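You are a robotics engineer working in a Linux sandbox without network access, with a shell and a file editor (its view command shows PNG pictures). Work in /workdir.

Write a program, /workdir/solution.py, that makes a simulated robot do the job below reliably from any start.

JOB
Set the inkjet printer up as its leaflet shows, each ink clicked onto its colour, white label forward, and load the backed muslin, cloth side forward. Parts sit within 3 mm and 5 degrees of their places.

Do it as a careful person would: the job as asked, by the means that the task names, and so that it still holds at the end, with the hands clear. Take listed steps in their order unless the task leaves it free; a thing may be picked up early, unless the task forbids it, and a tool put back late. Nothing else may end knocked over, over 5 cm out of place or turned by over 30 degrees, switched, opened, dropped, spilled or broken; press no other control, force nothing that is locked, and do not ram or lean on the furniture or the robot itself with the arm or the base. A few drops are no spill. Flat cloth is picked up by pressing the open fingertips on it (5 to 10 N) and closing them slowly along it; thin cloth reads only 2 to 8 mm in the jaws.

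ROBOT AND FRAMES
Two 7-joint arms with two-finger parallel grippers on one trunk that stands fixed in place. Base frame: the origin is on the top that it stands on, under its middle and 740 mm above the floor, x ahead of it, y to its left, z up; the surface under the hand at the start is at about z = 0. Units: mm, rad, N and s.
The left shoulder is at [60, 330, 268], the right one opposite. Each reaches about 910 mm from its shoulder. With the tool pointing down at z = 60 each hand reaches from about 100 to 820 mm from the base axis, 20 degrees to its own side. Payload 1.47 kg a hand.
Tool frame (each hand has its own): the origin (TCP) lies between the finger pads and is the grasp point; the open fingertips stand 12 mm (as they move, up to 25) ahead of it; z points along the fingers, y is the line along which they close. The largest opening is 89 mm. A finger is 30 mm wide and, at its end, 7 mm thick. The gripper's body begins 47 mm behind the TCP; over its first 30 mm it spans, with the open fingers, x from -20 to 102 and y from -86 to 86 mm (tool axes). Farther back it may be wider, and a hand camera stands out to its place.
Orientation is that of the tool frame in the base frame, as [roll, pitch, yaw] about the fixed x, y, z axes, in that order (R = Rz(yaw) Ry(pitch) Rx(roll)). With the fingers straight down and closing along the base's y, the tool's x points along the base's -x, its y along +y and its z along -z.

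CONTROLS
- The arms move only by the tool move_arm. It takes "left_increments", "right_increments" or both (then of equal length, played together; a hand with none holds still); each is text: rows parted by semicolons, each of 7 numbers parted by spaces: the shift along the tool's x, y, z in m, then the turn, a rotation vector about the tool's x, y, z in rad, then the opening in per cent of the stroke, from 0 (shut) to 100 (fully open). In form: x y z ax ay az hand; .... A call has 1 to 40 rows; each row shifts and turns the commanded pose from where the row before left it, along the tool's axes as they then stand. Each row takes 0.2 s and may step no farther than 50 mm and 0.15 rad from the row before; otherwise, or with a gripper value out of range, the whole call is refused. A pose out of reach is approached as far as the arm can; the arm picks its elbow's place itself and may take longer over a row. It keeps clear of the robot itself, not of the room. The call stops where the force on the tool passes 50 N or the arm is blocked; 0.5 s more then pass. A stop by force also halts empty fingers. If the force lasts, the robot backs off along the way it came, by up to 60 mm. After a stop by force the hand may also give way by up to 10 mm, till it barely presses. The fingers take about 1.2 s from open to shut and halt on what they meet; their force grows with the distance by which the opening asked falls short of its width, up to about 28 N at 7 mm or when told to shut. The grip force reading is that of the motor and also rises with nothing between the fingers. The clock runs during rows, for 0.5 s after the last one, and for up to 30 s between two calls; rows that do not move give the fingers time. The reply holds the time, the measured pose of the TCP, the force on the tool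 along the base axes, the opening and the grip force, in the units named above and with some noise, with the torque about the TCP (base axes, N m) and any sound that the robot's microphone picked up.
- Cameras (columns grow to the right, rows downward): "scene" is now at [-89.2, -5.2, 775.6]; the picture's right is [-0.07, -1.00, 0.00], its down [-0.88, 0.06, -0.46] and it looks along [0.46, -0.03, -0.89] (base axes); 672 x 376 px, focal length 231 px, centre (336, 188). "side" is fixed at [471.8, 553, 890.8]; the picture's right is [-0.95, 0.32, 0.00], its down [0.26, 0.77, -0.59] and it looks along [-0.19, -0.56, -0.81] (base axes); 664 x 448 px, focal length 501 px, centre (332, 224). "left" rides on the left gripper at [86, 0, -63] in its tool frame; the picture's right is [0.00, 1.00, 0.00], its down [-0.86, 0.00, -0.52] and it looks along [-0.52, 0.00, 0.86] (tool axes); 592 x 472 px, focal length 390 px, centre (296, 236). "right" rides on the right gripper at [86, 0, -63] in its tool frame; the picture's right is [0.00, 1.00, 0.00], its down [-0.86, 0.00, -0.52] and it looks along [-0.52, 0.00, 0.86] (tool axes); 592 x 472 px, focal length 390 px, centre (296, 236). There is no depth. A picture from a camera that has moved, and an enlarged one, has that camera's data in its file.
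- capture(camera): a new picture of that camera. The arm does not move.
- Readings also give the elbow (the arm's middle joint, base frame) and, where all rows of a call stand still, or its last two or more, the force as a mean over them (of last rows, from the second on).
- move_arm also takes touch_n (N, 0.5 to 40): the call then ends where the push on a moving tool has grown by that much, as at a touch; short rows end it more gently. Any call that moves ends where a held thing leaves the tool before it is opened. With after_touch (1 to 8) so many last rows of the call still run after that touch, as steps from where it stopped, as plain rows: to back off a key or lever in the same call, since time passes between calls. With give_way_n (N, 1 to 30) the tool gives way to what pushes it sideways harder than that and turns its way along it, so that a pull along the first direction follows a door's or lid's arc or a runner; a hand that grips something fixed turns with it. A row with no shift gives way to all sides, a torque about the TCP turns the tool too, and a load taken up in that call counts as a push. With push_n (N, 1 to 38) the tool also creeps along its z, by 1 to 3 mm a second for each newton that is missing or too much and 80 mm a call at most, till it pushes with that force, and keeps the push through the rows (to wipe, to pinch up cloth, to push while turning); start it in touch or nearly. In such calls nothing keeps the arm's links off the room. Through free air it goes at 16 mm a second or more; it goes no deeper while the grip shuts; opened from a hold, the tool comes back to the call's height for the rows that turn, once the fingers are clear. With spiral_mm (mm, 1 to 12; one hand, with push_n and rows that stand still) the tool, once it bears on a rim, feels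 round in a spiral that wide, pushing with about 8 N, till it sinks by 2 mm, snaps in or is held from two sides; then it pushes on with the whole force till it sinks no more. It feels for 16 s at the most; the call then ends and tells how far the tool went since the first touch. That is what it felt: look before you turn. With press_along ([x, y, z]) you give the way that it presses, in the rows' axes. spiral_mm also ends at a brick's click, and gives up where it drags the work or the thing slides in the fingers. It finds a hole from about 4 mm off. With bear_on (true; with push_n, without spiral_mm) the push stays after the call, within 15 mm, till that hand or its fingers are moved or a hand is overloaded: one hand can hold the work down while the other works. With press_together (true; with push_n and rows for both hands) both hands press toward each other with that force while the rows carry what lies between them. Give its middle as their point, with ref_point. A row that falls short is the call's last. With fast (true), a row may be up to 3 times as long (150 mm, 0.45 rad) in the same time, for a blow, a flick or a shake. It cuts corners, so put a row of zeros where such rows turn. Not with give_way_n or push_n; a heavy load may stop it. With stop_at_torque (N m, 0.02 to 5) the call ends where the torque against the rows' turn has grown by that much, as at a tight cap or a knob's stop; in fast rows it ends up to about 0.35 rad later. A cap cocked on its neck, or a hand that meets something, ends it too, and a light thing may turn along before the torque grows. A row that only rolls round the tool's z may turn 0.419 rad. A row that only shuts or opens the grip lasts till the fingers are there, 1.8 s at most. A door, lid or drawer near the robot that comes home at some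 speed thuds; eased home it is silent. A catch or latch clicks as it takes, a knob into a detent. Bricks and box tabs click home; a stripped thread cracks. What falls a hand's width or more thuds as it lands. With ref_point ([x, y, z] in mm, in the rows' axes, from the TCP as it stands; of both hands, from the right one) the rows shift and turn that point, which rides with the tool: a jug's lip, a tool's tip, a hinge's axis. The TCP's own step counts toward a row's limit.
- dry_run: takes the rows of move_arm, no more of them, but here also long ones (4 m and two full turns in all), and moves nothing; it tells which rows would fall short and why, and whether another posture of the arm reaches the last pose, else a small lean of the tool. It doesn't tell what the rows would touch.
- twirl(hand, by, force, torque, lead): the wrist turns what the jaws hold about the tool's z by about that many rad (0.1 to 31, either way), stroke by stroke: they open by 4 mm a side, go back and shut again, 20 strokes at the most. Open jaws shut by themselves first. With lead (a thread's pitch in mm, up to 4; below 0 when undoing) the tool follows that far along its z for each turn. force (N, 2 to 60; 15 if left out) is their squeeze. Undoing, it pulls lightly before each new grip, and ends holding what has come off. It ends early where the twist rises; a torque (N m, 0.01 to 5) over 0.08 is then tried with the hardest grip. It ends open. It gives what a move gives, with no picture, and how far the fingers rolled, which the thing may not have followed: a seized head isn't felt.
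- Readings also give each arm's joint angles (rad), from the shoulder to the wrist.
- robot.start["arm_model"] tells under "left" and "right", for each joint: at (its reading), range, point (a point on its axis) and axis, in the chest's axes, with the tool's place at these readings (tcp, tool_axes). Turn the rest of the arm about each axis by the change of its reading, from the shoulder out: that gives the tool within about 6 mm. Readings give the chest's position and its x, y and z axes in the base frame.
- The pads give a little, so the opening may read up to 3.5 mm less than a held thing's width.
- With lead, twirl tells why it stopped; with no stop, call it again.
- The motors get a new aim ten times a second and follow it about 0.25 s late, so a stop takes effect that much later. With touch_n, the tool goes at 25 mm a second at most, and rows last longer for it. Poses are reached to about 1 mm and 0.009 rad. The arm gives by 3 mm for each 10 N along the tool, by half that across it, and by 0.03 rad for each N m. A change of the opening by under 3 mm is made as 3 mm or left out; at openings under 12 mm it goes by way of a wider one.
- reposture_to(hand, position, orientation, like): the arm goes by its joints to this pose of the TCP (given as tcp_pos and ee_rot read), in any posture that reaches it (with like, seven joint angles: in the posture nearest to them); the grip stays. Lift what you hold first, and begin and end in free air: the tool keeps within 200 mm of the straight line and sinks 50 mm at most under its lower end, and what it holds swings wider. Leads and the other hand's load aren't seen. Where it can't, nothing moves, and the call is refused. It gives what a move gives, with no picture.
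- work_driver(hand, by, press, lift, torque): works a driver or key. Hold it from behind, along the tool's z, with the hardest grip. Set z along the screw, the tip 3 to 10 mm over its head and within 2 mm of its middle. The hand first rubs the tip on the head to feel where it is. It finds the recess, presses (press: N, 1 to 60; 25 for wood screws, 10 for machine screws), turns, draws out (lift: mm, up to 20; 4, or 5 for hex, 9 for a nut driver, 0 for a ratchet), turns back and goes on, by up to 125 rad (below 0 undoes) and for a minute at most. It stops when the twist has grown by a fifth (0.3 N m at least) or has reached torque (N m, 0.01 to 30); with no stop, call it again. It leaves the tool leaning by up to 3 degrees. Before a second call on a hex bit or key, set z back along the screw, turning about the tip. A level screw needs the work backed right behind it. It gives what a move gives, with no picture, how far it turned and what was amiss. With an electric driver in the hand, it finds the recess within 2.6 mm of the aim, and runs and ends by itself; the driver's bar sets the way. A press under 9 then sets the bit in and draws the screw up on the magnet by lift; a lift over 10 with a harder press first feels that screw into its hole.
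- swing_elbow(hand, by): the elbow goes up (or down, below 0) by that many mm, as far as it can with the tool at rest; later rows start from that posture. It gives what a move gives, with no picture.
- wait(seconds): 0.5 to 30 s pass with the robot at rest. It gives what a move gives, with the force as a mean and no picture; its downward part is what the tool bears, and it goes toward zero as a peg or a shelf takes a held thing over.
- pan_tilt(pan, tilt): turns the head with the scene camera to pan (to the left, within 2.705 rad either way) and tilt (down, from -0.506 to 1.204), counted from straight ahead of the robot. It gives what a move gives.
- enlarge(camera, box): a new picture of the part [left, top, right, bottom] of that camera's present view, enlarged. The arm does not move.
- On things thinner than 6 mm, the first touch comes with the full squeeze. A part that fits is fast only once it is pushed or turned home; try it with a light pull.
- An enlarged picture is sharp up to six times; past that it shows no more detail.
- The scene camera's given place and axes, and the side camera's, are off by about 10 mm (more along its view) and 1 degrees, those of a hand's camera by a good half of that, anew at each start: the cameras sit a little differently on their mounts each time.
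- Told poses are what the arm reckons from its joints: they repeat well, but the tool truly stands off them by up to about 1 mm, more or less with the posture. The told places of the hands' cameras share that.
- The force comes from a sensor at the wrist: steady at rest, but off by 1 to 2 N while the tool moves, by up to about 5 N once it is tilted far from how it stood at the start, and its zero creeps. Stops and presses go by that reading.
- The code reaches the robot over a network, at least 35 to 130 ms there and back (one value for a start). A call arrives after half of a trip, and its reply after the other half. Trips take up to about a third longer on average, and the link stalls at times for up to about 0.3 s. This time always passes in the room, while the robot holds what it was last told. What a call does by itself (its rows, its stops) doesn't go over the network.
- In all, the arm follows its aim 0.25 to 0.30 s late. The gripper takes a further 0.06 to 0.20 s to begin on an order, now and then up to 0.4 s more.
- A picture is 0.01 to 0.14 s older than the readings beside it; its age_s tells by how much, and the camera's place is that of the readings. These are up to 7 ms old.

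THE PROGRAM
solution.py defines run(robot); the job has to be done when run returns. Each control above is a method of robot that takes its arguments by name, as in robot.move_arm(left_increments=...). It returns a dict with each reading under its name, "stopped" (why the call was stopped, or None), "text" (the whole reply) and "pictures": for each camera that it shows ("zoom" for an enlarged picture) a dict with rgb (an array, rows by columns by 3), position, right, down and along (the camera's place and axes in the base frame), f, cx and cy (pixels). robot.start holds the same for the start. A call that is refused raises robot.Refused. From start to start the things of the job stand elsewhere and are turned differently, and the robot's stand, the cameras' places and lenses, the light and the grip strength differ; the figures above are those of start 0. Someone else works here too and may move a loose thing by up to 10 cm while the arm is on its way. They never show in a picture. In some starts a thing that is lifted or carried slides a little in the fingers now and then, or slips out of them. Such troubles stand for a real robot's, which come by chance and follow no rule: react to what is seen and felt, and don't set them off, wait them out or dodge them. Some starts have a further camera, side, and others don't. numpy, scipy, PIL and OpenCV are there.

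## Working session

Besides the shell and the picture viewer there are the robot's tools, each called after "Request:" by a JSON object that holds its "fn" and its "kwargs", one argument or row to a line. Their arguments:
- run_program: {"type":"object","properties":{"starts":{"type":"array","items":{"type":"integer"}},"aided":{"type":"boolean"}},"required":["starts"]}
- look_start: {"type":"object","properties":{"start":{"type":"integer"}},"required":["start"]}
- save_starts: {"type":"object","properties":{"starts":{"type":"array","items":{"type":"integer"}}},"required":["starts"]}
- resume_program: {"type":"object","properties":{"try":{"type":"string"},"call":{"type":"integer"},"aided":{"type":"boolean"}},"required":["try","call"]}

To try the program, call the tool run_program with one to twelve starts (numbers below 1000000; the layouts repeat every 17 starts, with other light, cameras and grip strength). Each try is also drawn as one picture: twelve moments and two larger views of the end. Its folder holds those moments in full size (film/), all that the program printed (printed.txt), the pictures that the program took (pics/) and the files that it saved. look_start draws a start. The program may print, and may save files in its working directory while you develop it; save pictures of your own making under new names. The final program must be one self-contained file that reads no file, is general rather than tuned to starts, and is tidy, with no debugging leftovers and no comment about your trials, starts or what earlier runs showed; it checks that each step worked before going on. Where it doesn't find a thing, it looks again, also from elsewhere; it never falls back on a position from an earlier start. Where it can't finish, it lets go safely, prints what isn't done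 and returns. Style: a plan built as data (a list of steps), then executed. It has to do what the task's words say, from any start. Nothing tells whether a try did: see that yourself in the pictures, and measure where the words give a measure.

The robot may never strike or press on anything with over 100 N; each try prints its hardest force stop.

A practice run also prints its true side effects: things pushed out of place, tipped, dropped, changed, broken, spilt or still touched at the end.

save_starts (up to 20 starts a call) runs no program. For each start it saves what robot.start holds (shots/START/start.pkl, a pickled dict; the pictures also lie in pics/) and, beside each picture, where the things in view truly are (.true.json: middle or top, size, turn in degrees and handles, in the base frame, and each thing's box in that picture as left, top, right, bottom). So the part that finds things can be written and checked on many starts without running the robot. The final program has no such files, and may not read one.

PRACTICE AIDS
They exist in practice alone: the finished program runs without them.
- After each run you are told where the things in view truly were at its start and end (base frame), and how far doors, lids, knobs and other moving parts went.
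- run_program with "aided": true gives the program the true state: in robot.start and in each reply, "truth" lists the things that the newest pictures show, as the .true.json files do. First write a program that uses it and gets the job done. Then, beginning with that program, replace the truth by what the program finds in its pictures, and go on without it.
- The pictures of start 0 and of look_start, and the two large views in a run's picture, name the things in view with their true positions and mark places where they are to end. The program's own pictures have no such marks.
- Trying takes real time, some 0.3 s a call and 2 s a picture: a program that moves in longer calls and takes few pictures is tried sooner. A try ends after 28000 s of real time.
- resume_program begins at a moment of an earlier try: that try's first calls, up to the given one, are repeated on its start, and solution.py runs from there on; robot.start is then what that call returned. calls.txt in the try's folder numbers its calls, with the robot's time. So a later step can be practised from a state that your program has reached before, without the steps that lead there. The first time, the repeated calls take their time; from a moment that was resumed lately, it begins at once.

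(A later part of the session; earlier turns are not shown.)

```bash
cd /workdir; cat src/p8*
```

```text
# ---------------------------------------------------------------- the plan

INKS = {'black': (0.2, 0.2, 0.21), 'grey': (0.58, 0.6, 0.64), 'blue': (0.2, 0.66, 0.95),
        'pink': (0.88, 0.3, 0.62), 'yellow': (1.02, 0.9, 0.15), 'red': (0.82, 0.27, 0.19)}


@dataclass(eq=False)
class Step:
    """One thing to put in its seat. Steps with the same number in the leaflet may come in any order."""
    number: int
    name: str
    shape: Shape
    seat: tuple
    depth: float
    host: Shape = PRINTER
    ends: tuple = EITHER_END[:1]
    drop: float = 0.3
    play: tuple = (1.0, 1.0)
    second_eye: bool = False
    ink: str = None


PLAN = [
    Step(2, 'feed roller', ROLLER, (0, 22, 66), depth=14),
    Step(3, 'waste pad', PAD, (72, -36, 56), depth=20, ends=EITHER_END),
    Step(4, 'print head', HEAD, (-35, -36, 48), depth=12),
    *[Step(5, f'{ink} ink', CARTRIDGE, (x, 0, 14), depth=16, host=HEAD, drop=9.5, play=(0.7, 0), ink=ink)
      for ink, x in zip(INKS, SLOTS)],
    Step(6, 'cover', COVER, (0, -17, 100.5), depth=4, ends=EITHER_END, play=(0.5, 0.5), second_eye=True),
    Step(7, 'sheet support', SUPPORT, (0, 84, 121), depth=27, ends=EITHER_END, play=(2, 2), second_eye=True),
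    Step(8, 'muslin sheet', SHEET, (0, 64, 124), depth=45, drop=1.0, play=(2, 2), second_eye=True),
]


# ---------------------------------------------------------------- the job

class Blocked(Trouble):
    """No grip fits a thing where it lies."""


@dataclass
class Move:
    hand: Hand
    grip: Grip
    goal: np.ndarray
    cost: float


def mismatch(tint, ink):
    """How unlike an ink's colour a tint is, allowing for some glare."""
    if tint is None:
        return 0.6
    return min(np.linalg.norm(np.log((tint + 0.1) / ((np.array(INKS[ink]) + glare) / (1 + glare) + 0.1))) + glare / 2
               for glare in (0, 0.1, 0.2, 0.35))


class Job:
    def __init__(self, robot):
        self.scene = Scene([Thing('ink cartridge' if step.ink else step.name, step.shape) for step in PLAN])
        self.hands = {name: Hand(robot, name, self.scene) for name in HANDS}
        self.hands['left'].other, self.hands['right'].other = self.hands['right'], self.hands['left']
        self.observer = Observer(self.scene, self.hands)
        self.undone, self.failed_tools = list(PLAN), []

    @property
    def loose(self):
        return [thing for thing in self.scene.things if not thing.seated]

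    def host(self, step):
        return next(thing for thing in (self.scene.printer, *self.scene.things) if thing.shape is step.host)

    def seats(self, step):
        return [self.host(step).pose @ shift(*step.seat) @ end for end in step.ends]

    def _match(self, step):
        things = [thing for thing in self.loose if thing.shape is step.shape]
        if not step.ink:
            return things[0]
        inks = [other.ink for other in self.undone if other.ink]
        _, order = linear_sum_assignment([[mismatch(thing.tint, ink) for thing in things] for ink in inks])
        return things[order[inks.index(step.ink)]]

    def choose(self, step):
        """The thing for a step, after a close look at every loose thing whose place is in doubt."""
        for thing in self.loose:
            if not thing.inspected:
                with contextlib.suppress(Trouble):
                    self.observer.locate(thing)
                thing.inspected = True
        if self._match(step).pose is None:
            self.observer.locate(self._match(step))
        thing = self._match(step)
        if thing.pose is None:
            raise Trouble(f'the {step.name} was not found')
        return thing

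    def _costs(self, hand, thing, poses, grips, margin=APPROACH):
        """The cost of each grip (columns) on the thing at each pose (rows)."""
        tools = (np.array(poses)[:, None] @ np.array([grip.pose for grip in grips])).reshape(-1, 4, 4)
        obstacles = self.scene.solids([thing]) + hand.other.arm.column
        costs = hand.costs(tools, list(grips) * len(poses), margin, obstacles)
        for name, failed in self.failed_tools:
            costs += 4 * (np.abs(tools - failed) < [0.1, 0.1, 0.1, 5]).all((1, 2)) * (name == hand.name)
        return costs.reshape(len(poses), len(grips))

    def _cheapest(self, hand, thing, grips, goals, later=0.0):
        """The best move of a thing to one of the goals, which may bring later costs; None if there is none."""
        picks = self._costs(hand, thing, [thing.pose], grips)[0]
        usable = np.argsort(picks)[:min(30, np.isfinite(picks).sum())]
        if not len(usable) or not len(goals):
            return None
        grips = [grips[k] for k in usable]
        costs = picks[usable] + self._costs(hand, thing, goals, grips, RELEASE) + np.reshape(later, (-1, 1))
        goal, grip = np.unravel_index(costs.argmin(), costs.shape)
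        return Move(hand, grips[grip], goals[goal], costs.min()) if np.isfinite(costs.min()) else None

    def _rests(self, hand, thing, orientation):
        """Poses on free spots in which a thing has the same side up as in the given orientation."""
        rest = levelled(orientation) * [1, 1, 1, 0] + np.diag([0, 0, 0, 1])
        return [shift(*place) @ shift(z=thing.shape.height(rest)) @ turn('z', yaw) @ rest
                for place in self.scene.free_places(thing, hand.arm.foot) for yaw in range(0, 360, 30)]

    def plan_seating(self, thing, step):
        goals = [shift(z=step.drop) @ seat for seat in self.seats(step)]
        moves = [self._cheapest(hand, thing, thing.shape.seating_grips, goals) for hand in self.hands.values()]
        return min(filter(None, moves), key=lambda move: move.cost, default=None)

    def plan_regrasp(self, thing):
        """A move to a free spot: upright and easy to take again if that can be, else any way up."""
        shape = thing.shape
        grips = [*shape.seating_grips, *shape.other_grips]
        sides = [np.eye(4)], [turn('y', 90), turn('y', -90), turn('x', 90), turn('x', -90)], [thing.pose]
        for hand, orientations in itertools.product(self.observer.hands_for(thing.pose[:3, 3]), sides):
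            if shape in (SHEET, SUPPORT) or (orientations is sides[1] and len(shape.rests) == 1):
                continue
            goals = [goal for orientation in orientations for goal in self._rests(hand, thing, orientation)]
            later = 0.5 * self._costs(hand, thing, goals, shape.seating_grips).min(1) if goals and orientations is sides[0] else 0
            move = self._cheapest(hand, thing, grips, goals, later)
            if move:
                return move
        return None

    def pick(self, thing, move):
        """Hover over a thing, see that it is still there, come down feeling, grip it and lift it."""
        hand, grip, shape = move.hand, move.grip, thing.shape
        hand.other.park()
        hand.open_to(grip.opening(APPROACH))
        self.failed_tools.append((hand.name, thing.pose @ grip.pose))
        hand.hover(thing.pose @ grip.pose)
        pictures, bodies = [hand.snap()], self.scene.bodies([thing])
        pose = fit(shape, thing.pose, pictures, bodies, (1.5, 1.5, 0.1, 1e-3, 1e-3, 0.02), reaches=(3, 1.5, 1))
        score = agreement(shape, pose, pictures, bodies)
        note('hover', thing, pose, score, pictures[0])
        thing.inspected = False
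        if score < 0.35 or apart(pose, thing.pose)[0] > 3.5:
            self.failed_tools.pop()
            raise Trouble(f'the {thing.name} is no longer where it was')
        thing.pose, goal = pose, pose @ grip.pose
        hand.align(shift(z=HOVER) @ goal)
        if not hand.can_glide(goal):
            raise Trouble(f'the {hand.name} arm cannot come down to the {thing.name}')
        hand.feel_to(goal, step=3.0)
        if apart(hand.pose, goal)[0] > 2.5:
            hand.rise()
            for other in self.loose:
                other.inspected = False
            raise Trouble(f'the fingers met something on their way to the {thing.name}')
        if not hand.take(thing, grip):
            hand.rise()
            raise Trouble(f'the fingers missed the {thing.name}')
        self.failed_tools.pop()
        hand.rise()

    def check_hold(self, hand, pictures):
        """See how the thing lies in the fingers, where it may have slid and turned."""
        thing, bodies = hand.held, self.scene.bodies([hand.held])
        fits = []
        for slide in [np.eye(4)] + [shift(x, 0, z) @ turn('y', a) for x in (-7, 0, 7) for z in (0, 7) for a in (-12, 0, 12)]:
            pose = fit(thing.shape, hand.pose @ slide @ hand.hold, pictures, bodies, (3, 0.3, 3, 0.004, 0.06, 0.004), hand.pose)
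            fits.append((agreement(thing.shape, pose, pictures, bodies) + 0.1 * (not fits), pose))
            if fits[0][0] > 0.8:
                break
        score, pose = max(fits, key=lambda pair: pair[0])
        note('hold', thing, pose, score, *pictures, untwist(inverse(hand.pose) @ pose @ inverse(hand.hold)))
        if score > SEEN:
            thing.pose, hand.hold = pose, inverse(hand.pose) @ pose

    def check_host(self, host, picture):
        """Bring the pose of what takes the thing into line with a picture from the hand that brings it."""
        bodies = self.scene.bodies([host])
        pose = fit(host.shape, host.pose, [picture], bodies, (1, 1, 0.1, 1e-4, 1e-4, 0.006), reaches=(3, 1.5, 1))
        score = agreement(host.shape, pose, [picture], bodies)
        note('host', host, pose, score, picture, untwist(inverse(host.pose) @ pose))
        if score > SEEN:
            host.pose = pose

    def second_look(self, hand):
        """A picture of what a hand holds, from the other hand."""
        pose = hand.held.pose
        broad = pose[:3, np.ptp(hand.held.shape.corners, axis=0).argmin()]
        outline, screens = carry(pose, hand.held.shape.corners), hand.boxes() + self.scene.bodies([hand.held])
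        picture = hand.other.look(pose[:3, 3], 330, (40, 55, 70), lambda eye: 2 * abs(unit(eye - pose[:3, 3]) @ broad)
                                  - 4 * screens.hide(outline, eye).mean())
        hand.other.park()
        return [picture] if picture else []

    def set_down(self, hand, goal):
        """Stand the held thing on a free spot and let go of it."""
        hand.hover(goal @ inverse(hand.hold))
        self.check_hold(hand, [hand.snap()])
        tool = goal @ inverse(hand.hold)
        hand.align(shift(z=HOVER) @ tool)
        hand.feel_to(shift(z=8) @ tool, step=4.0) or hand.feel_to(shift(z=-0.5) @ tool, 5.0, 1.0)
        if hand.pose[2, 3] - tool[2, 3] > 4:
            hand.rise()
            raise Trouble('the spot was not free')
        hand.let_go()
        hand.rise()

    def insert(self, hand, step, end):
        """Lower the held thing into its seat; where it lands on a rim, feel for the way in beside that."""
        def tool(x=0.0, y=0.0):
            return self.host(step).pose @ shift(*step.seat) @ shift(x, y, step.drop) @ end @ inverse(hand.hold)

        hand.hover(tool())
        pictures = [hand.snap()] + (self.second_look(hand) if step.second_eye else [])
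        self.check_hold(hand, pictures)
        self.check_host(self.host(step), pictures[0])
        hand.align(shift(z=HOVER) @ tool())
        clear = step.depth - step.drop + 4
        if hand.feel_to(shift(z=clear + 3) @ tool(), step=4.0):
            hand.rise()
            raise Trouble(f'something is in the way of the {step.name}')
        if not step.second_eye:
            picture = hand.snap()
            self.check_hold(hand, [picture])
            self.check_host(self.host(step), picture)
        offsets = {(i * step.play[0], j * step.play[1]) for i in range(-2, 3) for j in range(-2, 3)}
        for offset in sorted(offsets, key=lambda offset: math.hypot(*offset))[:13]:
            goal = tool(*offset)
            hand.align(shift(z=clear) @ goal)
            hand.feel_to(goal, 5.0, 1.0)
            note('insert', offset, untwist(inverse(self.seats(step)[0]) @ hand.held.pose), hand.reading[hand.name + '_contact_force'])
            if hand.pose[2, 3] - goal[2, 3] < 1.6:
                hand.let_go()
                hand.rise()
                return
        hand.rise()
        raise Trouble(f'the {step.name} does not go into its seat')

    def click(self, hand, thing, step):
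        """Press a cartridge home with the shut fingertips, and feel how high it then stands."""
        seat = self.seats(step)[0]
        grips = pinch((0, 0, 20), 'x', 0)
        top = seat @ grips[self._costs(hand, thing, [shift(z=4) @ seat], grips).argmin()].pose
        if apart(hand.pose, top)[1] > 20 or apart(hand.pose, top)[0] > 100:
            hand.hover(top)
        hand.open_to(0)
        hand.align(shift(z=16) @ top)
        for _ in range(3):
            hand.feel_to(shift(z=-4) @ top, 4.0, 1.0)
            height = hand.pose[2, 3] - top[2, 3]
            note('top', height, hand.reading[hand.name + '_contact_force'])
            if not 2.5 < height < 10:
                break
            heard = hand.stay(6, push_n=38, give_way_n=1).get('heard')
            note('push', heard, hand.pose[2, 3] - top[2, 3], hand.reading[hand.name + '_contact_force'])
            hand.glide(shift(z=12) @ top)
        hand.rise()
        thing.pose, thing.inspected = shift(z=max(height, 0)) @ seat, False

    def misplacement(self, thing, step):
        """How far a thing is from its seat: across, upward and in degrees."""
        seat = min(self.seats(step), key=lambda seat: apart(seat, thing.pose)[1])
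        offset = thing.pose[:3, 3] - seat[:3, 3]
        return np.linalg.norm(offset[:2]), offset[2], apart(seat, thing.pose)[1]

    def make_room(self, thing):
        """Move the nearest loose neighbour of a thing out of the way."""
        others = [other for other in self.loose if other is not thing and other.pose is not None]
        for other in sorted(others, key=lambda other: thing.solid.clearance(other.solid, 80)):
            move = thing.solid.clearance(other.solid, 80) < 60 and self.plan_regrasp(other)
            if move:
                self.pick(other, move)
                self.set_down(move.hand, move.goal)
                return
        raise Trouble(f'no grip fits the {thing.name} where it lies')

    def advance(self, step):
        """Bring a step nearer its end by one move; tell whether its thing is seen to sit in its seat."""
        thing = self.choose(step)
        across, upward, degrees = self.misplacement(thing, step)
        note('advance', step.name, thing.tint, across, upward, degrees)
        if across < 2.8 and degrees < 4.5 and thing.oriented:
            if upward < 2.8:
                thing.seated = True
                return True
            if step.ink and upward < 10:
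                self.click(self.observer.hands_for(thing.pose[:3, 3])[0], thing, step)
                return False
        move = thing.oriented and self.plan_seating(thing, step)
        if move:
            self.pick(thing, move)
            end = step.ends[np.argmin([apart(seat, move.goal)[1] for seat in self.seats(step)])]
            self.insert(move.hand, step, end)
            if step.ink:
                self.click(move.hand, thing, step)
            return False
        move = self.plan_regrasp(thing)
        if not move:
            raise Blocked(thing)
        self.pick(thing, move)
        self.set_down(move.hand, move.goal)
        return False

    def put_away(self):
        """Set down whatever a hand still holds, on a free spot."""
        for hand in self.hands.values():
            for _ in range(3):
                if hand.held:
                    with contextlib.suppress(Trouble):
                        grip = Grip(inverse(hand.hold), hand.grip.width)
                        goals = self._rests(hand, hand.held, hand.held.pose)
                        self.set_down(hand, goals[self._costs(hand, hand.held, goals, [grip], RELEASE).argmin()])

    def work_through(self, steps):
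        """Do steps of one number, putting off those whose things lie wedged between others."""
        moves, blocked = dict.fromkeys(steps, 0), 0
        while steps:
            step = steps[0]
            moves[step] += 1
            if moves[step] > 14:
                raise Trouble(f'the {step.name} could not be put in its seat')
            try:
                try:
                    if self.advance(step):
                        self.undone.remove(steps.pop(0))
                    blocked = 0
                except Blocked as block:
                    blocked += 1
                    if blocked < len(steps):
                        steps.append(steps.pop(0))
                    else:
                        self.make_room(*block.args)
            except Trouble as trouble:
                print(f'{step.name}: {trouble}')
                self.put_away()
                if any(hand.held for hand in self.hands.values()):
                    raise

    def finish(self):
        self.put_away()
        for hand in self.hands.values():
            with contextlib.suppress(Trouble):
                hand.park()


def run(robot):
    job = Job(robot)
    try:
        job.observer.explore()
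        for _, steps in itertools.groupby(PLAN, key=lambda step: step.number):
            job.work_through(list(steps))
    except Trouble as trouble:
        print(f'Stopped: {trouble}')
    job.finish()
    print('Not done: ' + ', '.join(step.name for step in job.undone) if job.undone else 'All steps are done.')
```

```bash
cd /workdir; ls dev runs; cat dev/stub.py dev/debug.py dev/off.py dev/lg.sh dev/o.py
```

```text
dev:
__pycache__
both.sh
cal.pkl
col.pkl
collect.py
debug.py
lay.py
lg.sh
lib.py
m1.pkl
m1.py
m2.pkl
m2.py
m3.pkl
m3.py
m4.py
m5.py
mos.py
o.py
off.py
resume.txt
stub.py
t1.py
t2.py
t3.py
t4.py
t_arm.py
t_det.py
t_dim.py
t_pr.py
t_pr2.py
t_sc.py
t_sh.py
tools.py
x0.py
x1.py

runs:
002_start2
003_start2
004_start2
005_start2
006_start2
007_start2
008_start2
009_start2
010_start22
010_start26
011_start17
011_start18
011_start19
011_start20
011_start21
011_start23
011_start24
011_start25
012_start17
012_start19
013_start17
014_start19
014_start20
015_start19
import glob
for f in sorted(glob.glob('/workdir/src/p*.py'))+['/workdir/dev/debug.py']: exec(compile(open(f).read(),f,'exec'))
# development wrapper: logs notes, saves overlays and snapshots; executed after the sources
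import pickle,os,time,builtins,traceback
np.set_printoptions(suppress=True,precision=2,linewidth=200)
_log=open('log.txt','w',buffering=1); _S=dict(calls=0,t=0,truth={},n=0,job=None,snap=0)
def _fmt(a):
    if isinstance(a,Thing): return a.name
    if isinstance(a,(float,np.floating)): return f'{a:.2f}'
    if isinstance(a,np.ndarray) and a.shape==(4,4):
        return f"({a[0,3]:.1f},{a[1,3]:.1f},{a[2,3]:.1f}|{math.degrees(math.atan2(a[1,0],a[0,0])):.0f}/{math.degrees(math.acos(np.clip(a[2,2],-1,1))):.0f})"
    if isinstance(a,np.ndarray) and a.shape==(6,): return '[%.1f %.1f %.1f|%.1f %.1f %.1f]'%(*a[:3],*np.degrees(a[3:]))
    return ' '.join(str(a).split())
def note(*a):
    out=[]
    for x in a:
        if isinstance(x,Picture):
            _S['n']+=1; im=(255*(x.rgb[...,::-1]/255.)**.7).astype(np.uint8).copy(); th,P=a[1],a[2]
            for u in x.project(carry(P,visible_edges(th.shape,P,x,_S['job'].scene.bodies([th]))[0])): cv2.circle(im,tuple(int(round(v*16)) for v in u),16,(0,255,0),-1,cv2.LINE_AA,4)
            cv2.imwrite(f"o{_S['n']:03d}.jpg",im); out.append(f"o{_S['n']}")
        else: out.append(_fmt(x))
    if len(a)>2 and isinstance(a[1],Thing) and _S['truth']:
        c=min(_S['truth'].values(),key=lambda t:np.linalg.norm(a[2][:3,3]-t['centre'])); out.append(f"~{c['name'][:6]}{_fmt(a[2][:3,3]-c['centre'])}")
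    _log.write(f"{_S['calls']} {_S['t']:.0f}s "+' '.join(out)+'\n')
def print(*a): note('PRINT',*a); builtins.print(*a)
class _Proxy:
    def __init__(s,r): s._r=r; s.start=r.start; s.Refused=r.Refused
    def __getattr__(s,n):
        f=getattr(s._r,n)
        def g(**k):
            _S['calls']+=1
            try: o=f(**k)
            except s.Refused as e: _S['calls']-=1; note('REFUSED',n,str(e)[:200]); raise
            _S['t']=o.get('time_s',_S['t'])
            for t in o.get('truth') or []: _S['truth'][t['name']]=t
            if o.get('stopped') and 'touch_n' not in k or o.get('heard'): note('EVENT',n,o.get('stopped'),o.get('heard'))
            return o
        return g
_run=run; _Job=Job
class Job(_Job):
    def __init__(s,robot): _Job.__init__(s,robot); _S['job']=s
    def advance(s,step):
        st=dict(things=[dict(t.__dict__,shape=None) for t in s.scene.things],printer=s.scene.printer.pose,trays=[t.pose for t in s.scene.trays],
                keep=(s.scene.keep_out.frames,s.scene.keep_out.halves),fit=(s.scene.fittings.frames,s.scene.fittings.halves),undone=[p.name for p in s.undone],
                cams={n:(h.camera.seat,h.camera.offset,h.opening) for n,h in s.hands.items()},start=_S['start'])
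        pickle.dump(st,open(f"state{_S['calls']}.pkl",'wb')); note('STATE',step.name)
        return _Job.advance(s,step)
def _restore(job,st):
    for t,d in zip(job.scene.things,st['things']): t.__dict__.update(d,shape=t.shape)
    sc=job.scene; sc.printer.pose=st['printer']; sc.trays=[Thing('tray',TRAY,p) for p in st['trays']]; sc.keep_out=Boxes(*st['keep']); sc.fittings=Boxes(*st['fit'])
    job.undone=[p for p in PLAN if p.name in st['undone']]
    for n,h in job.hands.items(): h.camera.seat,h.camera.offset,h.opening=st['cams'][n]
def run(robot):
    r=_Proxy(robot); t0=time.process_time()
    try:
        if 'arm_model' in robot.start and robot.start['time_s']<1:
            _S['start']={k:v for k,v in robot.start.items() if k!='pictures'}; _S['start']['pictures']={h:dict(robot.start['pictures'][h],rgb=np.zeros((472,592,3),np.uint8)[:,:,:0]) for h in HANDS}
            _run(r)
        else:
            K=os.getcwd().split('start')[-1].split('_')[0]; path=[p for p in open('/workdir/dev/resume.txt').read().split() if f'start{K}' in p][-1]
            st=pickle.load(open(path,'rb')); _S['start']=st['start']; _S['calls']=int(path.split('state')[-1][:-4]); r.start=st['start']; job=Job(r); _restore(job,st)
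            for h in job.hands.values(): h.reading=robot.start
            if os.path.exists('/workdir/dev/hook.py'): exec(open('/workdir/dev/hook.py').read(),globals(),dict(job=job,robot=r))
            try:
                for _,steps in itertools.groupby(list(job.undone),key=lambda step:step.number): job.work_through(list(steps))
            except Trouble as e: print('Stopped:',e)
            job.finish(); print('undone',[p.name for p in job.undone])
    except Exception: note('CRASH'); _log.write(traceback.format_exc()); builtins.print('CRASH',traceback.format_exc()[-300:])
    note('END cpu',time.process_time()-t0)
# offline job from a state pickle
exec(open('/workdir/dev/lib.py').read())
def note(*a): pass
src=open('/workdir/dev/debug.py').read(); exec(src[src.index('def _restore'):src.index('def run(robot)')])
def load(path):
    st=pickle.load(open('/workdir/runs/'+path,'rb')); R=type('R',(),dict(start=st['start'],Refused=Exception))(); job=Job(R); _restore(job,st); return job
def near(job,x,y): return min((t for t in job.scene.things if t.pose is not None),key=lambda t:np.hypot(t.pose[0,3]-x,t.pose[1,3]-y))
# usage: lg.sh dir [n]  - compact log
grep -v " view \|marks\|inspected\|STATE" $1/log.txt | sed 's/ink cartridge/ink/; s/  */ /g; s/EVENT move_arm//; s/the commanded pose is now the measured one//' | cut -c1-${3:-150} | sed -n "${2:-1,60}p"
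import sys,cv2,numpy as np
d=sys.argv[1]; ims=[cv2.imread(f'/workdir/runs/{d}/o{int(n):03d}.jpg') for n in sys.argv[3:]]; s=float(sys.argv[2])
ims=[cv2.resize(i,(int(592*s),int(472*s)),interpolation=cv2.INTER_AREA) for i in ims]; c=max(1,min(len(ims),int(1250//(592*s))))
while len(ims)%c: ims.append(ims[0]*0)
cv2.imwrite('/workdir/view/m.png',np.vstack([np.hstack(ims[k:k+c]) for k in range(0,len(ims),c)]))
```

View /workdir/start0/pics/000_side.png

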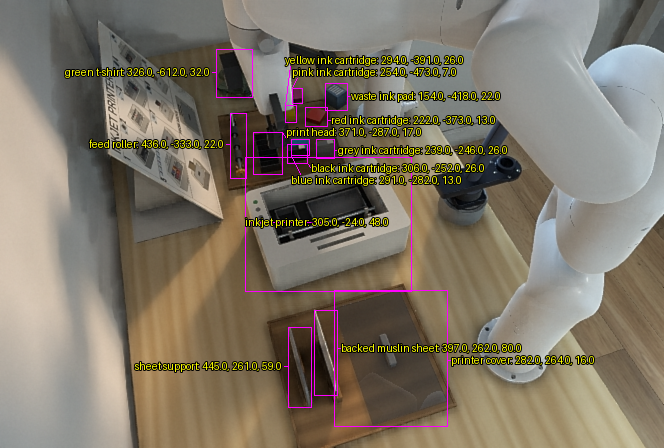

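```bash
cd /workdir; cat dev/lib.py dev/lay.py; ls runs/015_start19 | head -50; ls shots view; sh dev/lg.sh runs/015_start19 1,140 170
```

```text
import pickle,glob,time,sys,os
for f in sorted(glob.glob('/workdir/src/p*.py')): exec(compile(open(f).read(),f,'exec'))
np.set_printoptions(suppress=True,precision=2,linewidth=200)
def rpose(r,h):
    P=shift(*r[h+'_tcp_pos']); P[:3,:3]=Rotation.from_euler('xyz',r[h+'_ee_rot']).as_matrix(); return P
def dataset(k):
    D=pickle.load(open(sorted(glob.glob(f'/workdir/runs/*_start{k}/data.pkl'))[-1],'rb')); s=D['start']
    cams={h:Camera(inverse(rpose(s,h))@camera_frame(s['pictures'][h])) for h in HANDS}; arms={h:Arm(s,h) for h in HANDS}; out=[]
    for d in D['pics']:
        h=d['hand']; r=d['reading']; g=r[h+'_finger_gap']
        p=Picture(d,cams[h],finger_boxes(g).grown(1.5).at(rpose(r,h))+arms['left'].column+arms['right'].column); p.tag=d['tag']; p.hand=h; p.raw=d['rgb']; out.append(p)
    return out,cams,D['truth']
def tpose(t): return shift(*t['centre'])@turn('z',t['yaw'])
def yaw(P): return math.degrees(math.atan2(P[1,0],P[0,0]))
def overlay(p,items,solids=NOTHING,crop=None,scale=1.0,gamma=.7):
    im=(255*(np.asarray(p.raw if hasattr(p,'raw') else p.rgb)[...,::-1]/255.)**gamma).astype(np.uint8); o=np.zeros(2)
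    if crop is not None:
        c,w=crop; c=p.project(np.array([c],float))[0]; w=w*p.focal/np.linalg.norm(p.eye-crop[0]); scale=scale/(2*w); o=c-w
        im=cv2.warpAffine(im,np.array([[scale,0,-o[0]*scale],[0,scale,-o[1]*scale]]),(int(round(2*w*scale)),)*2,flags=cv2.INTER_CUBIC)
    else: im=cv2.warpAffine(im,np.array([[scale,0,0],[0,scale,0.]]),tuple((p.size*scale).astype(int)),flags=cv2.INTER_CUBIC)
    for sh,P in items:
        pts=visible_edges(sh,P,p,solids)[0]
        for u in (p.project(carry(P,pts))-o)*scale: cv2.circle(im,tuple(int(round(v*16)) for v in u),14,(0,255,0),-1,cv2.LINE_AA,4)
    return im
def show(ims,cols,name='/workdir/view/m.png'):
    h=max(i.shape[0] for i in ims);w=max(i.shape[1] for i in ims); M=np.zeros((h*((len(ims)+cols-1)//cols),w*cols,3),np.uint8)
    for k,i in enumerate(ims): M[k//cols*h:,k%cols*w:][:i.shape[0],:i.shape[1]]=i
    cv2.imwrite(name,M)
SETS=[17,18,19,20,21,22,23,24,25,26]
import json,glob,sys
def truth(k):
    T={}
    for f in sorted(glob.glob(f'/workdir/shots/{k}/pics/*.true.json')):
        for t in json.load(open(f))['things']: T.setdefault(t['name'],t)
    return T
if __name__=='__main__':
  for k in range(17):
    T=truth(k); s=f'{k:2d} '
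    for n,t in T.items():
        nm=n.replace(' ink cartridge','').replace('inkjet ','').replace('printer cover','cover').replace('backed muslin ','').replace('sheet support','supp').replace('waste ink ','').replace('print head','head').replace('feed ','').replace('green t-','')
        c=t['centre']; s+=f"{nm}({c[0]:.0f},{c[1]:.0f},{c[2]:.0f}"+(f"|{t['yaw']:.0f}"+(f"/{t['tilt']}" if t['tilt']>3 else '') if 'yaw' in t else '')+') '
    print(s)
calls.txt
film
film.png
log.txt
o001.jpg
o002.jpg
o003.jpg
o004.jpg
o005.jpg
o006.jpg
o007.jpg
o008.jpg
o009.jpg
o010.jpg
o011.jpg
o012.jpg
o013.jpg
o014.jpg
o015.jpg
o016.jpg
o017.jpg
o018.jpg
o019.jpg
o020.jpg
o021.jpg
o022.jpg
o023.jpg
o024.jpg
o025.jpg
o026.jpg
o027.jpg
o028.jpg
o029.jpg
o030.jpg
o031.jpg
o032.jpg
o033.jpg
o034.jpg
o035.jpg
o036.jpg
o037.jpg
o038.jpg
o039.jpg
o040.jpg
o041.jpg
o042.jpg
o043.jpg
o044.jpg
o045.jpg
o046.jpg
shots:
0
1
10
11
12
13
14
15
16
2
3
4
5
6
7
8
9

view:
m.png
m0.png
m1.png
m2.png
257 0s advance print head None 307.67 -30.74 5.93
270 379s hover print head (370.8,-290.8,17.0|-90/0) 0.86 o1 ~print [-0.23 -0.84 0.05]
284 398s hold print head (281.5,3.6,118.4|-84/0) 0.79 o2 [0.2 0.0 -0.5|0.0 -0.2 -0.1] ~print [ 0.51 -1.44 0.38]
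284 398s host printer (321.5,-28.1,-0.2|-84/0) 0.82 o3 [0.5 0.6 0.1|-0.0 0.0 0.1] ~inkjet[ 0.51 -1.08 -48.19]
290 405s hold print head (281.7,3.3,67.5|-84/1) 0.83 o4 [0.4 0.2 -0.6|-0.0 -0.7 -0.1] ~print [-0.26 -1.73 1.45]
290 405s host printer (321.3,-28.0,-0.2|-84/0) 0.55 o5 [-0.1 -0.2 0.0|-0.0 0.0 0.4] ~inkjet[ 0.34 -0.95 -48.16]
295 412s insert (0.0, 0.0) [-0.6 0.4 2.4|0.0 0.0 -0.1] [-0.1, -3.0, 1.1]
300 417s insert (1.0, 0.0) [1.2 -0.2 11.6|-0.1 0.1 -0.4] [0.0, 0.6, -0.2]
305 424s insert (0.0, -1.0) [0.1 -0.5 1.9|0.2 0.3 -0.3] [2.9, 0.1, 2.6]
315 436s advance print head None 0.61 0.83 0.33
315 436s advance black ink [0.32 0.3 0.3 ] 310.49 -36.66 5.44
323 447s hover ink (303.6,-261.4,26.0|-90/0) 0.79 o8 ~black [-0.45 -1.44 -0. ]
340 468s hold ink (276.6,47.3,142.0|-84/3) 0.77 o9 [-1.7 -1.4 0.2|-0.2 2.4 -0.2] ~black [-0.43 -1.75 -0.97]
340 468s host print head (281.4,2.6,48.7|-84/0) 0.80 o10 [0.7 0.1 0.0|-0.0 -0.0 0.0] ~print [ 0.38 -1.36 0.68]
346 475s hold ink (276.8,48.0,85.0|-84/0) 0.83 o11 [-0.1 -0.2 0.1|-0.2 -0.2 0.0] ~black [ 0.83 -2. -0.97]
346 475s host print head (281.3,2.8,48.7|-84/0) 0.89 o12 [-0.2 -0.1 0.0|0.0 -0.0 -0.0] ~print [ 0.28 -1.18 0.69]
351 481s insert (0.0, 0) [0.4 0.3 11.2|0.1 -0.3 0.4] [2.7, -1.5, 2.8]
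356 487s insert (0.7, 0) [0.8 0.2 11.2|0.0 -0.2 -0.1] [0.1, 0.0, 2.6]
361 493s insert (-0.7, 0) [0.0 0.9 10.6|-0.2 -0.3 -0.1] [1.0, -2.0, 4.5]
370 504s top 10.78 [0.6, -0.4, 0.5]
378 514s advance black ink [0.21 0.2 0.2 ] 0.52 9.01 1.09
390 529s top 10.58 [0.5, 0.1, 0.9]
398 539s advance black ink [0.21 0.21 0.21] 0.85 8.51 0.34
410 554s top 10.18 [0.6, -0.2, 0.7]
418 564s advance black ink [0.21 0.21 0.21] 0.86 9.49 1.46
430 579s top 9.98 [0.5, -0.4, 0.3]
431 581s  None snap
431 581s push snap -0.62 [-3.3, 5.3, 37.0]
432 582s PRINT black ink: the left hand fell short: None
432 582s advance black ink [0.21 0.21 0.21] 0.86 9.49 1.46
433 583s PRINT black ink: the left hand fell short: None
433 583s advance black ink [0.21 0.21 0.21] 0.86 9.49 1.46
438 590s top -0.12 [0.3, -0.3, 0.9]
446 602s advance black ink [0.21 0.21 0.21] 1.14 -0.21 0.45
446 602s advance grey ink None 462.84 -55.69 121.56
446 602s advance blue ink [0.17 0.65 0.97] 343.67 -36.69 5.81
454 613s hover ink (303.1,-331.7,26.0|-90/0) 0.76 o21 ~blue i[-0.87 -1.67 0.01]
470 632s hold ink (281.0,11.0,141.4|-84/2) 0.67 o22 [-2.1 -0.7 0.5|-0.2 2.5 0.1] ~blue i[ 0.04 -1.99 -0.57]
470 632s host print head (281.1,3.0,48.7|-84/0) 0.73 o23 [-0.2 -0.2 0.0|-0.0 -0.0 -0.0] ~print [ 0.08 -2.03 0.7 ]
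476 639s hold ink (281.0,11.3,85.6|-84/1) 0.73 o24 [0.3 -0.5 -0.3|-0.2 -0.0 -0.0] ~blue i[ 0.04 -1.68 -0.45]
476 639s host print head (280.6,2.9,48.7|-84/0) 0.83 o25 [-0.0 -0.5 0.0|-0.0 -0.0 0.1] ~print [-0.38 -2.06 0.71]
481 646s insert (0.0, 0) [1.1 -0.2 10.3|0.0 -0.0 -0.1] [0.1, -0.4, 3.2]
490 657s top 9.66 [0.9, -0.9, 0.6]
491 658s  None snap
491 658s push snap -0.94 [-3.9, 5.2, 35.9]
492 659s PRINT blue ink: the left hand fell short: None
500 669s advance blue ink [0.14 0.64 0.9 ] 0.98 -0.65 0.01
500 669s advance pink ink [0.91 0.29 0.63] 468.22 -44.84 179.96
511 682s hover ink (293.8,-475.1,17.9|96/0) 0.72 o28 ~pink i[ 0.82 -1.09 -2.13]
528 702s hold ink (282.6,-6.3,143.3|-84/1) 0.73 o29 [-0.7 -0.6 -0.9|0.0 0.6 -0.2] ~pink i[ 0.63 0.67 -1.67]
528 702s host print head (281.5,3.5,48.7|-84/0) 0.64 o30 [-0.5 0.9 0.0|-0.0 -0.0 -0.2] ~print [-0.49 -1.45 0.73]
534 709s hold ink (278.7,-5.9,93.8|-84/2) 0.67 o31 [5.1 -0.6 -8.2|0.1 -1.6 -0.1] ~pink i[-4.34 0.11 6.76]
534 709s host print head (281.5,4.3,48.7|-84/0) 0.62 o32 [-0.7 0.1 -0.0|-0.0 0.0 -0.1] ~print [-0.46 -0.73 0.72]
539 714s insert (0.0, 0) [-0.4 1.0 22.4|0.1 -0.2 -0.0] [0.7, 0.6, -0.3]
544 718s insert (0.7, 0) [-0.0 0.6 22.1|0.3 -0.2 -0.1] [0.7, 0.5, 0.2]
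549 723s insert (-0.7, 0) [-1.3 0.9 22.1|0.3 0.2 -0.0] [0.5, 0.3, 0.1]
554 727s insert (1.4, 0) [0.6 1.0 22.1|0.0 -0.0 0.2] [0.6, 0.3, 0.0]
559 731s insert (-1.4, 0) [-2.1 0.8 22.0|0.5 -0.0 -0.1] [0.5, 0.6, 0.1]
560 733s PRINT pink ink: the pink ink does not go into its seat
569 743s hold ink (128.1,76.6,79.3|-175/1) 0.77 o33 [-3.9 2.6 10.3|0.1 -1.0 0.1] ~pink i[0.1 0.59 0.26]
587 770s advance pink ink [0.92 0.3 0.64] 179.09 -42.72 90.05
599 786s hover ink (124.4,80.1,20.0|-175/0) 0.83 o36 ~pink i[0.42 0.13 0. ]
617 809s hold ink (281.3,-4.9,144.8|-84/1) 0.86 o37 [1.1 -0.7 -2.5|0.1 1.2 -0.0] ~pink i[-1.66 0.08 2.8 ]
617 809s host print head (282.0,4.2,48.7|-84/0) 0.53 o38 [0.1 0.4 0.0|0.0 -0.0 -0.0] ~print [-0.05 -0.79 0.72]
623 815s hold ink (281.2,-4.2,85.0|-84/3) 0.82 o39 [-0.2 0.0 0.9|0.1 3.1 0.0] ~pink i[-2.83 -0.23 1.97]
623 815s host print head (281.8,4.4,48.7|-84/0) 0.63 o40 [-0.2 -0.1 -0.0|-0.0 0.0 0.2] ~print [-0.19 -0.62 0.7 ]
628 821s insert (0.0, 0) [0.2 0.1 16.2|-0.0 -0.0 -0.3] [0.9, 0.5, 0.1]
633 826s insert (0.7, 0) [1.0 -0.3 16.3|-0.0 -0.0 0.1] [0.7, 0.8, 0.0]
638 831s insert (-0.7, 0) [-0.4 0.1 16.4|-0.0 -0.0 0.1] [0.8, 0.4, -0.1]
643 836s insert (1.4, 0) [0.6 0.6 16.4|-0.0 -0.0 0.1] [0.6, 0.5, 0.4]
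648 842s insert (-1.4, 0) [-1.3 -0.2 16.4|-0.0 -0.0 0.1] [0.7, 0.7, -0.1]
649 843s PRINT pink ink: the pink ink does not go into its seat
658 853s hold ink (140.3,-44.4,88.5|156/2) 0.89 o41 [-2.2 2.2 1.9|0.2 -1.6 -0.0] ~pink i[ 1.34 -0.39 -0.54]
674 873s advance pink ink [0.9 0.43 0.64] 147.23 -42.70 119.73
685 888s hover ink (138.9,-40.7,20.0|156/0) 0.80 o44 ~pink i[-0.11 -0.68 0. ]
703 912s hold ink (281.9,-6.4,142.2|-84/2) 0.83 o45 [-0.2 -1.4 0.0|-0.2 2.4 -0.1] ~pink i[-0.1 -1.39 0.21]
703 912s host print head (281.8,4.6,48.7|-84/0) 0.69 o46 [-0.2 0.0 -0.0|-0.0 0.0 -0.1] ~print [-0.2 -0.37 0.69]
709 919s hold ink (282.6,-4.0,85.5|-84/1) 0.83 o47 [0.7 -0.3 -0.2|-0.0 0.3 -0.1] ~pink i[-0.43 -2.02 0.55]
709 919s host print head (281.5,4.8,48.7|-84/0) 0.68 o48 [-0.2 -0.2 0.0|-0.0 0.0 0.2] ~print [-0.46 -0.18 0.69]
714 925s insert (0.0, 0) [1.9 -1.1 11.6|-0.1 -0.7 0.4] [0.1, -3.1, -0.6]
719 931s insert (0.7, 0) [1.5 -1.2 11.5|-0.2 -0.5 -0.1] [-1.4, -2.0, 3.1]
724 937s insert (-0.7, 0) [-0.2 -0.7 14.3|-0.1 -0.1 0.4] [-0.1, -1.9, 0.6]
729 943s insert (1.4, 0) [1.5 -1.0 11.7|-0.4 -0.2 0.4] [-3.0, -1.1, 2.7]
734 949s insert (-1.4, 0) [0.5 -1.0 13.1|-0.6 -0.6 0.0] [-0.3, -1.7, -0.1]
735 950s PRINT pink ink: the pink ink does not go into its seat
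744 960s hold ink (138.4,-98.9,89.5|6/0) 0.77 o49 [-0.7 1.6 0.8|0.1 -0.3 0.3] ~pink i[ 0.43 0.1 -0.55]
762 987s advance pink ink [0.85 0.27 0.59] 171.50 -42.69 90.65
774 1002s hover ink (140.2,-101.8,20.0|7/0) 0.81 o52 ~pink i[ 0.17 -0.79 0. ]
792 1024s hold ink (282.9,-5.9,142.3|-84/2) 0.86 o53 [-2.1 -1.3 -0.2|-0.0 2.3 -0.2] ~pink i[-0.1 -0.85 0.27]
792 1024s host print head (281.8,4.7,48.7|-84/0) 0.71 o54 [0.1 0.3 0.0|0.0 0.0 -0.2] ~print [-0.16 -0.28 0.69]
798 1030s hold ink (281.8,-4.8,84.4|-84/0) 0.84 o55 [0.3 -0.2 0.2|0.0 0.1 -0.1] ~pink i[-0.18 -1.8 -0.64]
798 1030s host print head (281.4,4.9,48.7|-84/0) 0.68 o56 [-0.2 -0.4 -0.0|-0.0 0.0 0.2] ~print [-0.59 -0.07 0.69]
803 1037s insert (0.0, 0) [1.1 -0.2 10.6|-0.1 -0.3 0.2] [0.1, -0.8, 0.7]
812 1048s top 10.48 [-0.3, -0.4, 0.7]
823 1064s advance pink ink [0.9 0.29 0.64] 0.38 10.83 0.07
831 1074s hover ink (283.6,-3.6,73.5|-85/0) 0.71 o59 ~pink i[0.63 0.37 0.52]
847 1091s hold ink (285.9,-5.7,143.1|-84/4) 0.77 o60 [0.9 1.5 -0.7|0.1 3.7 0.0] ~pink i[3.88 0.26 1.12]
847 1091s host print head (282.4,5.4,48.7|-84/0) 0.67 o61 [-0.3 1.0 -0.0|-0.0 -0.0 -0.2] ~print [0.42 1.36 0.68]
853 1098s hold ink (281.4,-4.7,86.0|-85/3) 0.75 o62 [0.0 0.7 -0.6|0.1 -3.8 -0.1] ~pink i[ 1.39 -0.74 1.96]
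853 1098s host print head (282.7,5.1,48.7|-85/0) 0.67 o63 [0.3 0.3 -0.0|0.0 0.0 -0.2] ~print [0.72 1.13 0.68]
858 1104s insert (0.0, 0) [0.5 0.2 13.9|-0.3 -0.1 -0.2] [1.3, 1.0, -0.6]
863 1108s insert (0.7, 0) [0.7 0.1 19.7|0.1 0.1 -0.0] [0.8, 0.9, -0.9]
868 1113s insert (-0.7, 0) [-2.4 -0.0 21.4|-0.4 0.6 0.2] [1.1, 0.9, -0.7]
873 1117s insert (1.4, 0) [0.8 -0.3 18.7|0.1 -0.1 0.0] [1.0, 1.0, -0.3]
878 1122s insert (-1.4, 0) [-2.4 0.3 21.0|-0.4 -0.0 0.2] [0.7, -0.8, 1.1]
879 1124s PRINT pink ink: the pink ink does not go into its seat
888 1132s hold ink (126.4,18.7,88.2|-145/6) 0.77 o64 [-2.0 -0.8 2.2|-0.2 5.4 0.0] ~pink i[ 0.37 -2.27 4.16]
902 1150s hold ink (139.1,-42.6,86.2|-25/3) 0.78 o65 [-0.3 0.8 4.1|-0.1 -2.8 0.0] ~pink i[1.09 0.44 0.18]
924 1178s advance pink ink [0.89 0.3 0.6 ] 148.40 -42.68 59.66
936 1193s hover ink (138.8,-41.4,20.0|-25/0) 0.77 o70 ~pink i[-0.18 -1.37 0. ]
954 1214s hold ink (284.0,-5.3,143.0|-85/2) 0.81 o71 [-2.1 -1.2 0.2|-0.1 2.6 -0.1] ~pink i[ 0.03 -1.25 -0.03]
954 1214s host print head (282.5,4.8,48.7|-85/0) 0.60 o72 [0.4 -0.3 -0.0|0.0 0.0 -0.2] ~print [ 0.47 -0.25 0.67]
960 1221s hold ink (282.4,-3.8,86.7|-85/0) 0.81 o73 [0.5 -0.6 -1.2|0.0 0.2 -0.1] ~pink i[-1.57 -1.84 0.69]
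960 1221s host print head (282.1,4.6,48.7|-85/0) 0.52 o74 [0.1 -0.4 0.0|0.0 0.0 -0.3] ~print [ 0.06 -0.35 0.68]
965 1227s insert (0.0, 0) [1.6 -1.6 11.0|0.2 -0.3 -0.0] [-1.3, -0.8, -1.5]
974 1238s top 10.09 [0.4, -0.5, 0.5]
985 1255s advance pink ink [0.9 0.29 0.63] 0.17 9.20 0.35
997 1270s top 9.99 [1.0, 1.4, -0.2]
998 1272s  None snap
998 1272s push snap -0.21 [-1.6, -5.1, 34.4]
999 1273s PRINT pink ink: the right hand fell short: None
999 1273s advance pink ink [0.9 0.29 0.63] 0.17 9.20 0.35
1000 1274s PRINT pink ink: the right hand fell short: None
1000 1274s advance pink ink [0.9 0.29 0.63] 0.17 9.20 0.35
1005 1282s top -0.11 [1.0, 1.1, -0.5]
1013 1293s advance pink ink [0.91 0.29 0.64] 1.20 -1.91 0.41
1013 1293s advance yellow ink [0.92 0.81 0.19] 351.42 -49.68 90.13
1021 1301s hover ink (259.9,-371.8,13.0|-55/90) 0.84 o79 ~yellow[ 1.9 -0.81 -0.04]
1031 1318s EVENT reposture_to stopped (right hand): the held thing left the tool;  None
1031 1318s PRINT yellow ink: the ink slipped out of the fingers
1058 1354s advance yellow ink None 446.70 -49.67 104.89
1068 1367s hover ink (311.4,-467.4,13.0|89/102) 0.86 o85 ~yellow[ 1.36 -0.38 -1. ]
1084 1388s hold ink (336.7,-356.2,82.1|35/91) 0.84 o86 [1.7 1.5 0.0|0.1 0.7 0.1] ~yellow[ 0.71 -1.24 -0.94]
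1100 1410s advance yellow ink [1.04 0.89 0.21] 335.68 -49.68 116.94
1108 1419s hover ink (335.3,-354.9,13.0|-180/90) 0.82 o89 ~yellow[ 1.28 -0.91 -0.02]
1124 1437s hold ink (335.5,-356.9,83.1|178/91) 0.76 o90 [-0.1 1.2 -0.6|0.1 1.1 0.1] ~yellow[ 2.55 -0.87 0.15]
1140 1461s advance yellow ink [1.05 0.88 0.22] 336.93 -49.68 117.29
1148 1469s hover ink (334.1,-355.8,13.0|-178/90) 0.83 o93 ~yellow[ 1.1 -0.83 -0.02]
1164 1487s hold ink (334.6,-356.5,82.2|178/91) 0.76 o94 [-0.1 1.2 0.4|0.1 1.0 0.1] ~yellow[ 1.55 -0.55 -0.75]
1180 1509s advance yellow ink [1.04 0.88 0.21] 336.43 -49.68 116.95
```

```bash
cd /workdir; python3 dev/o.py 015_start19 1.0 31 39 62 55; grep -c . runs/015_start19/calls.txt; ls runs/015_start19/pics | wc -l; ls runs/015_start19/pics | tail -4
```

```text
1575
240
980_zoom.json
980_zoom.png
992_left.json
992_left.png
```

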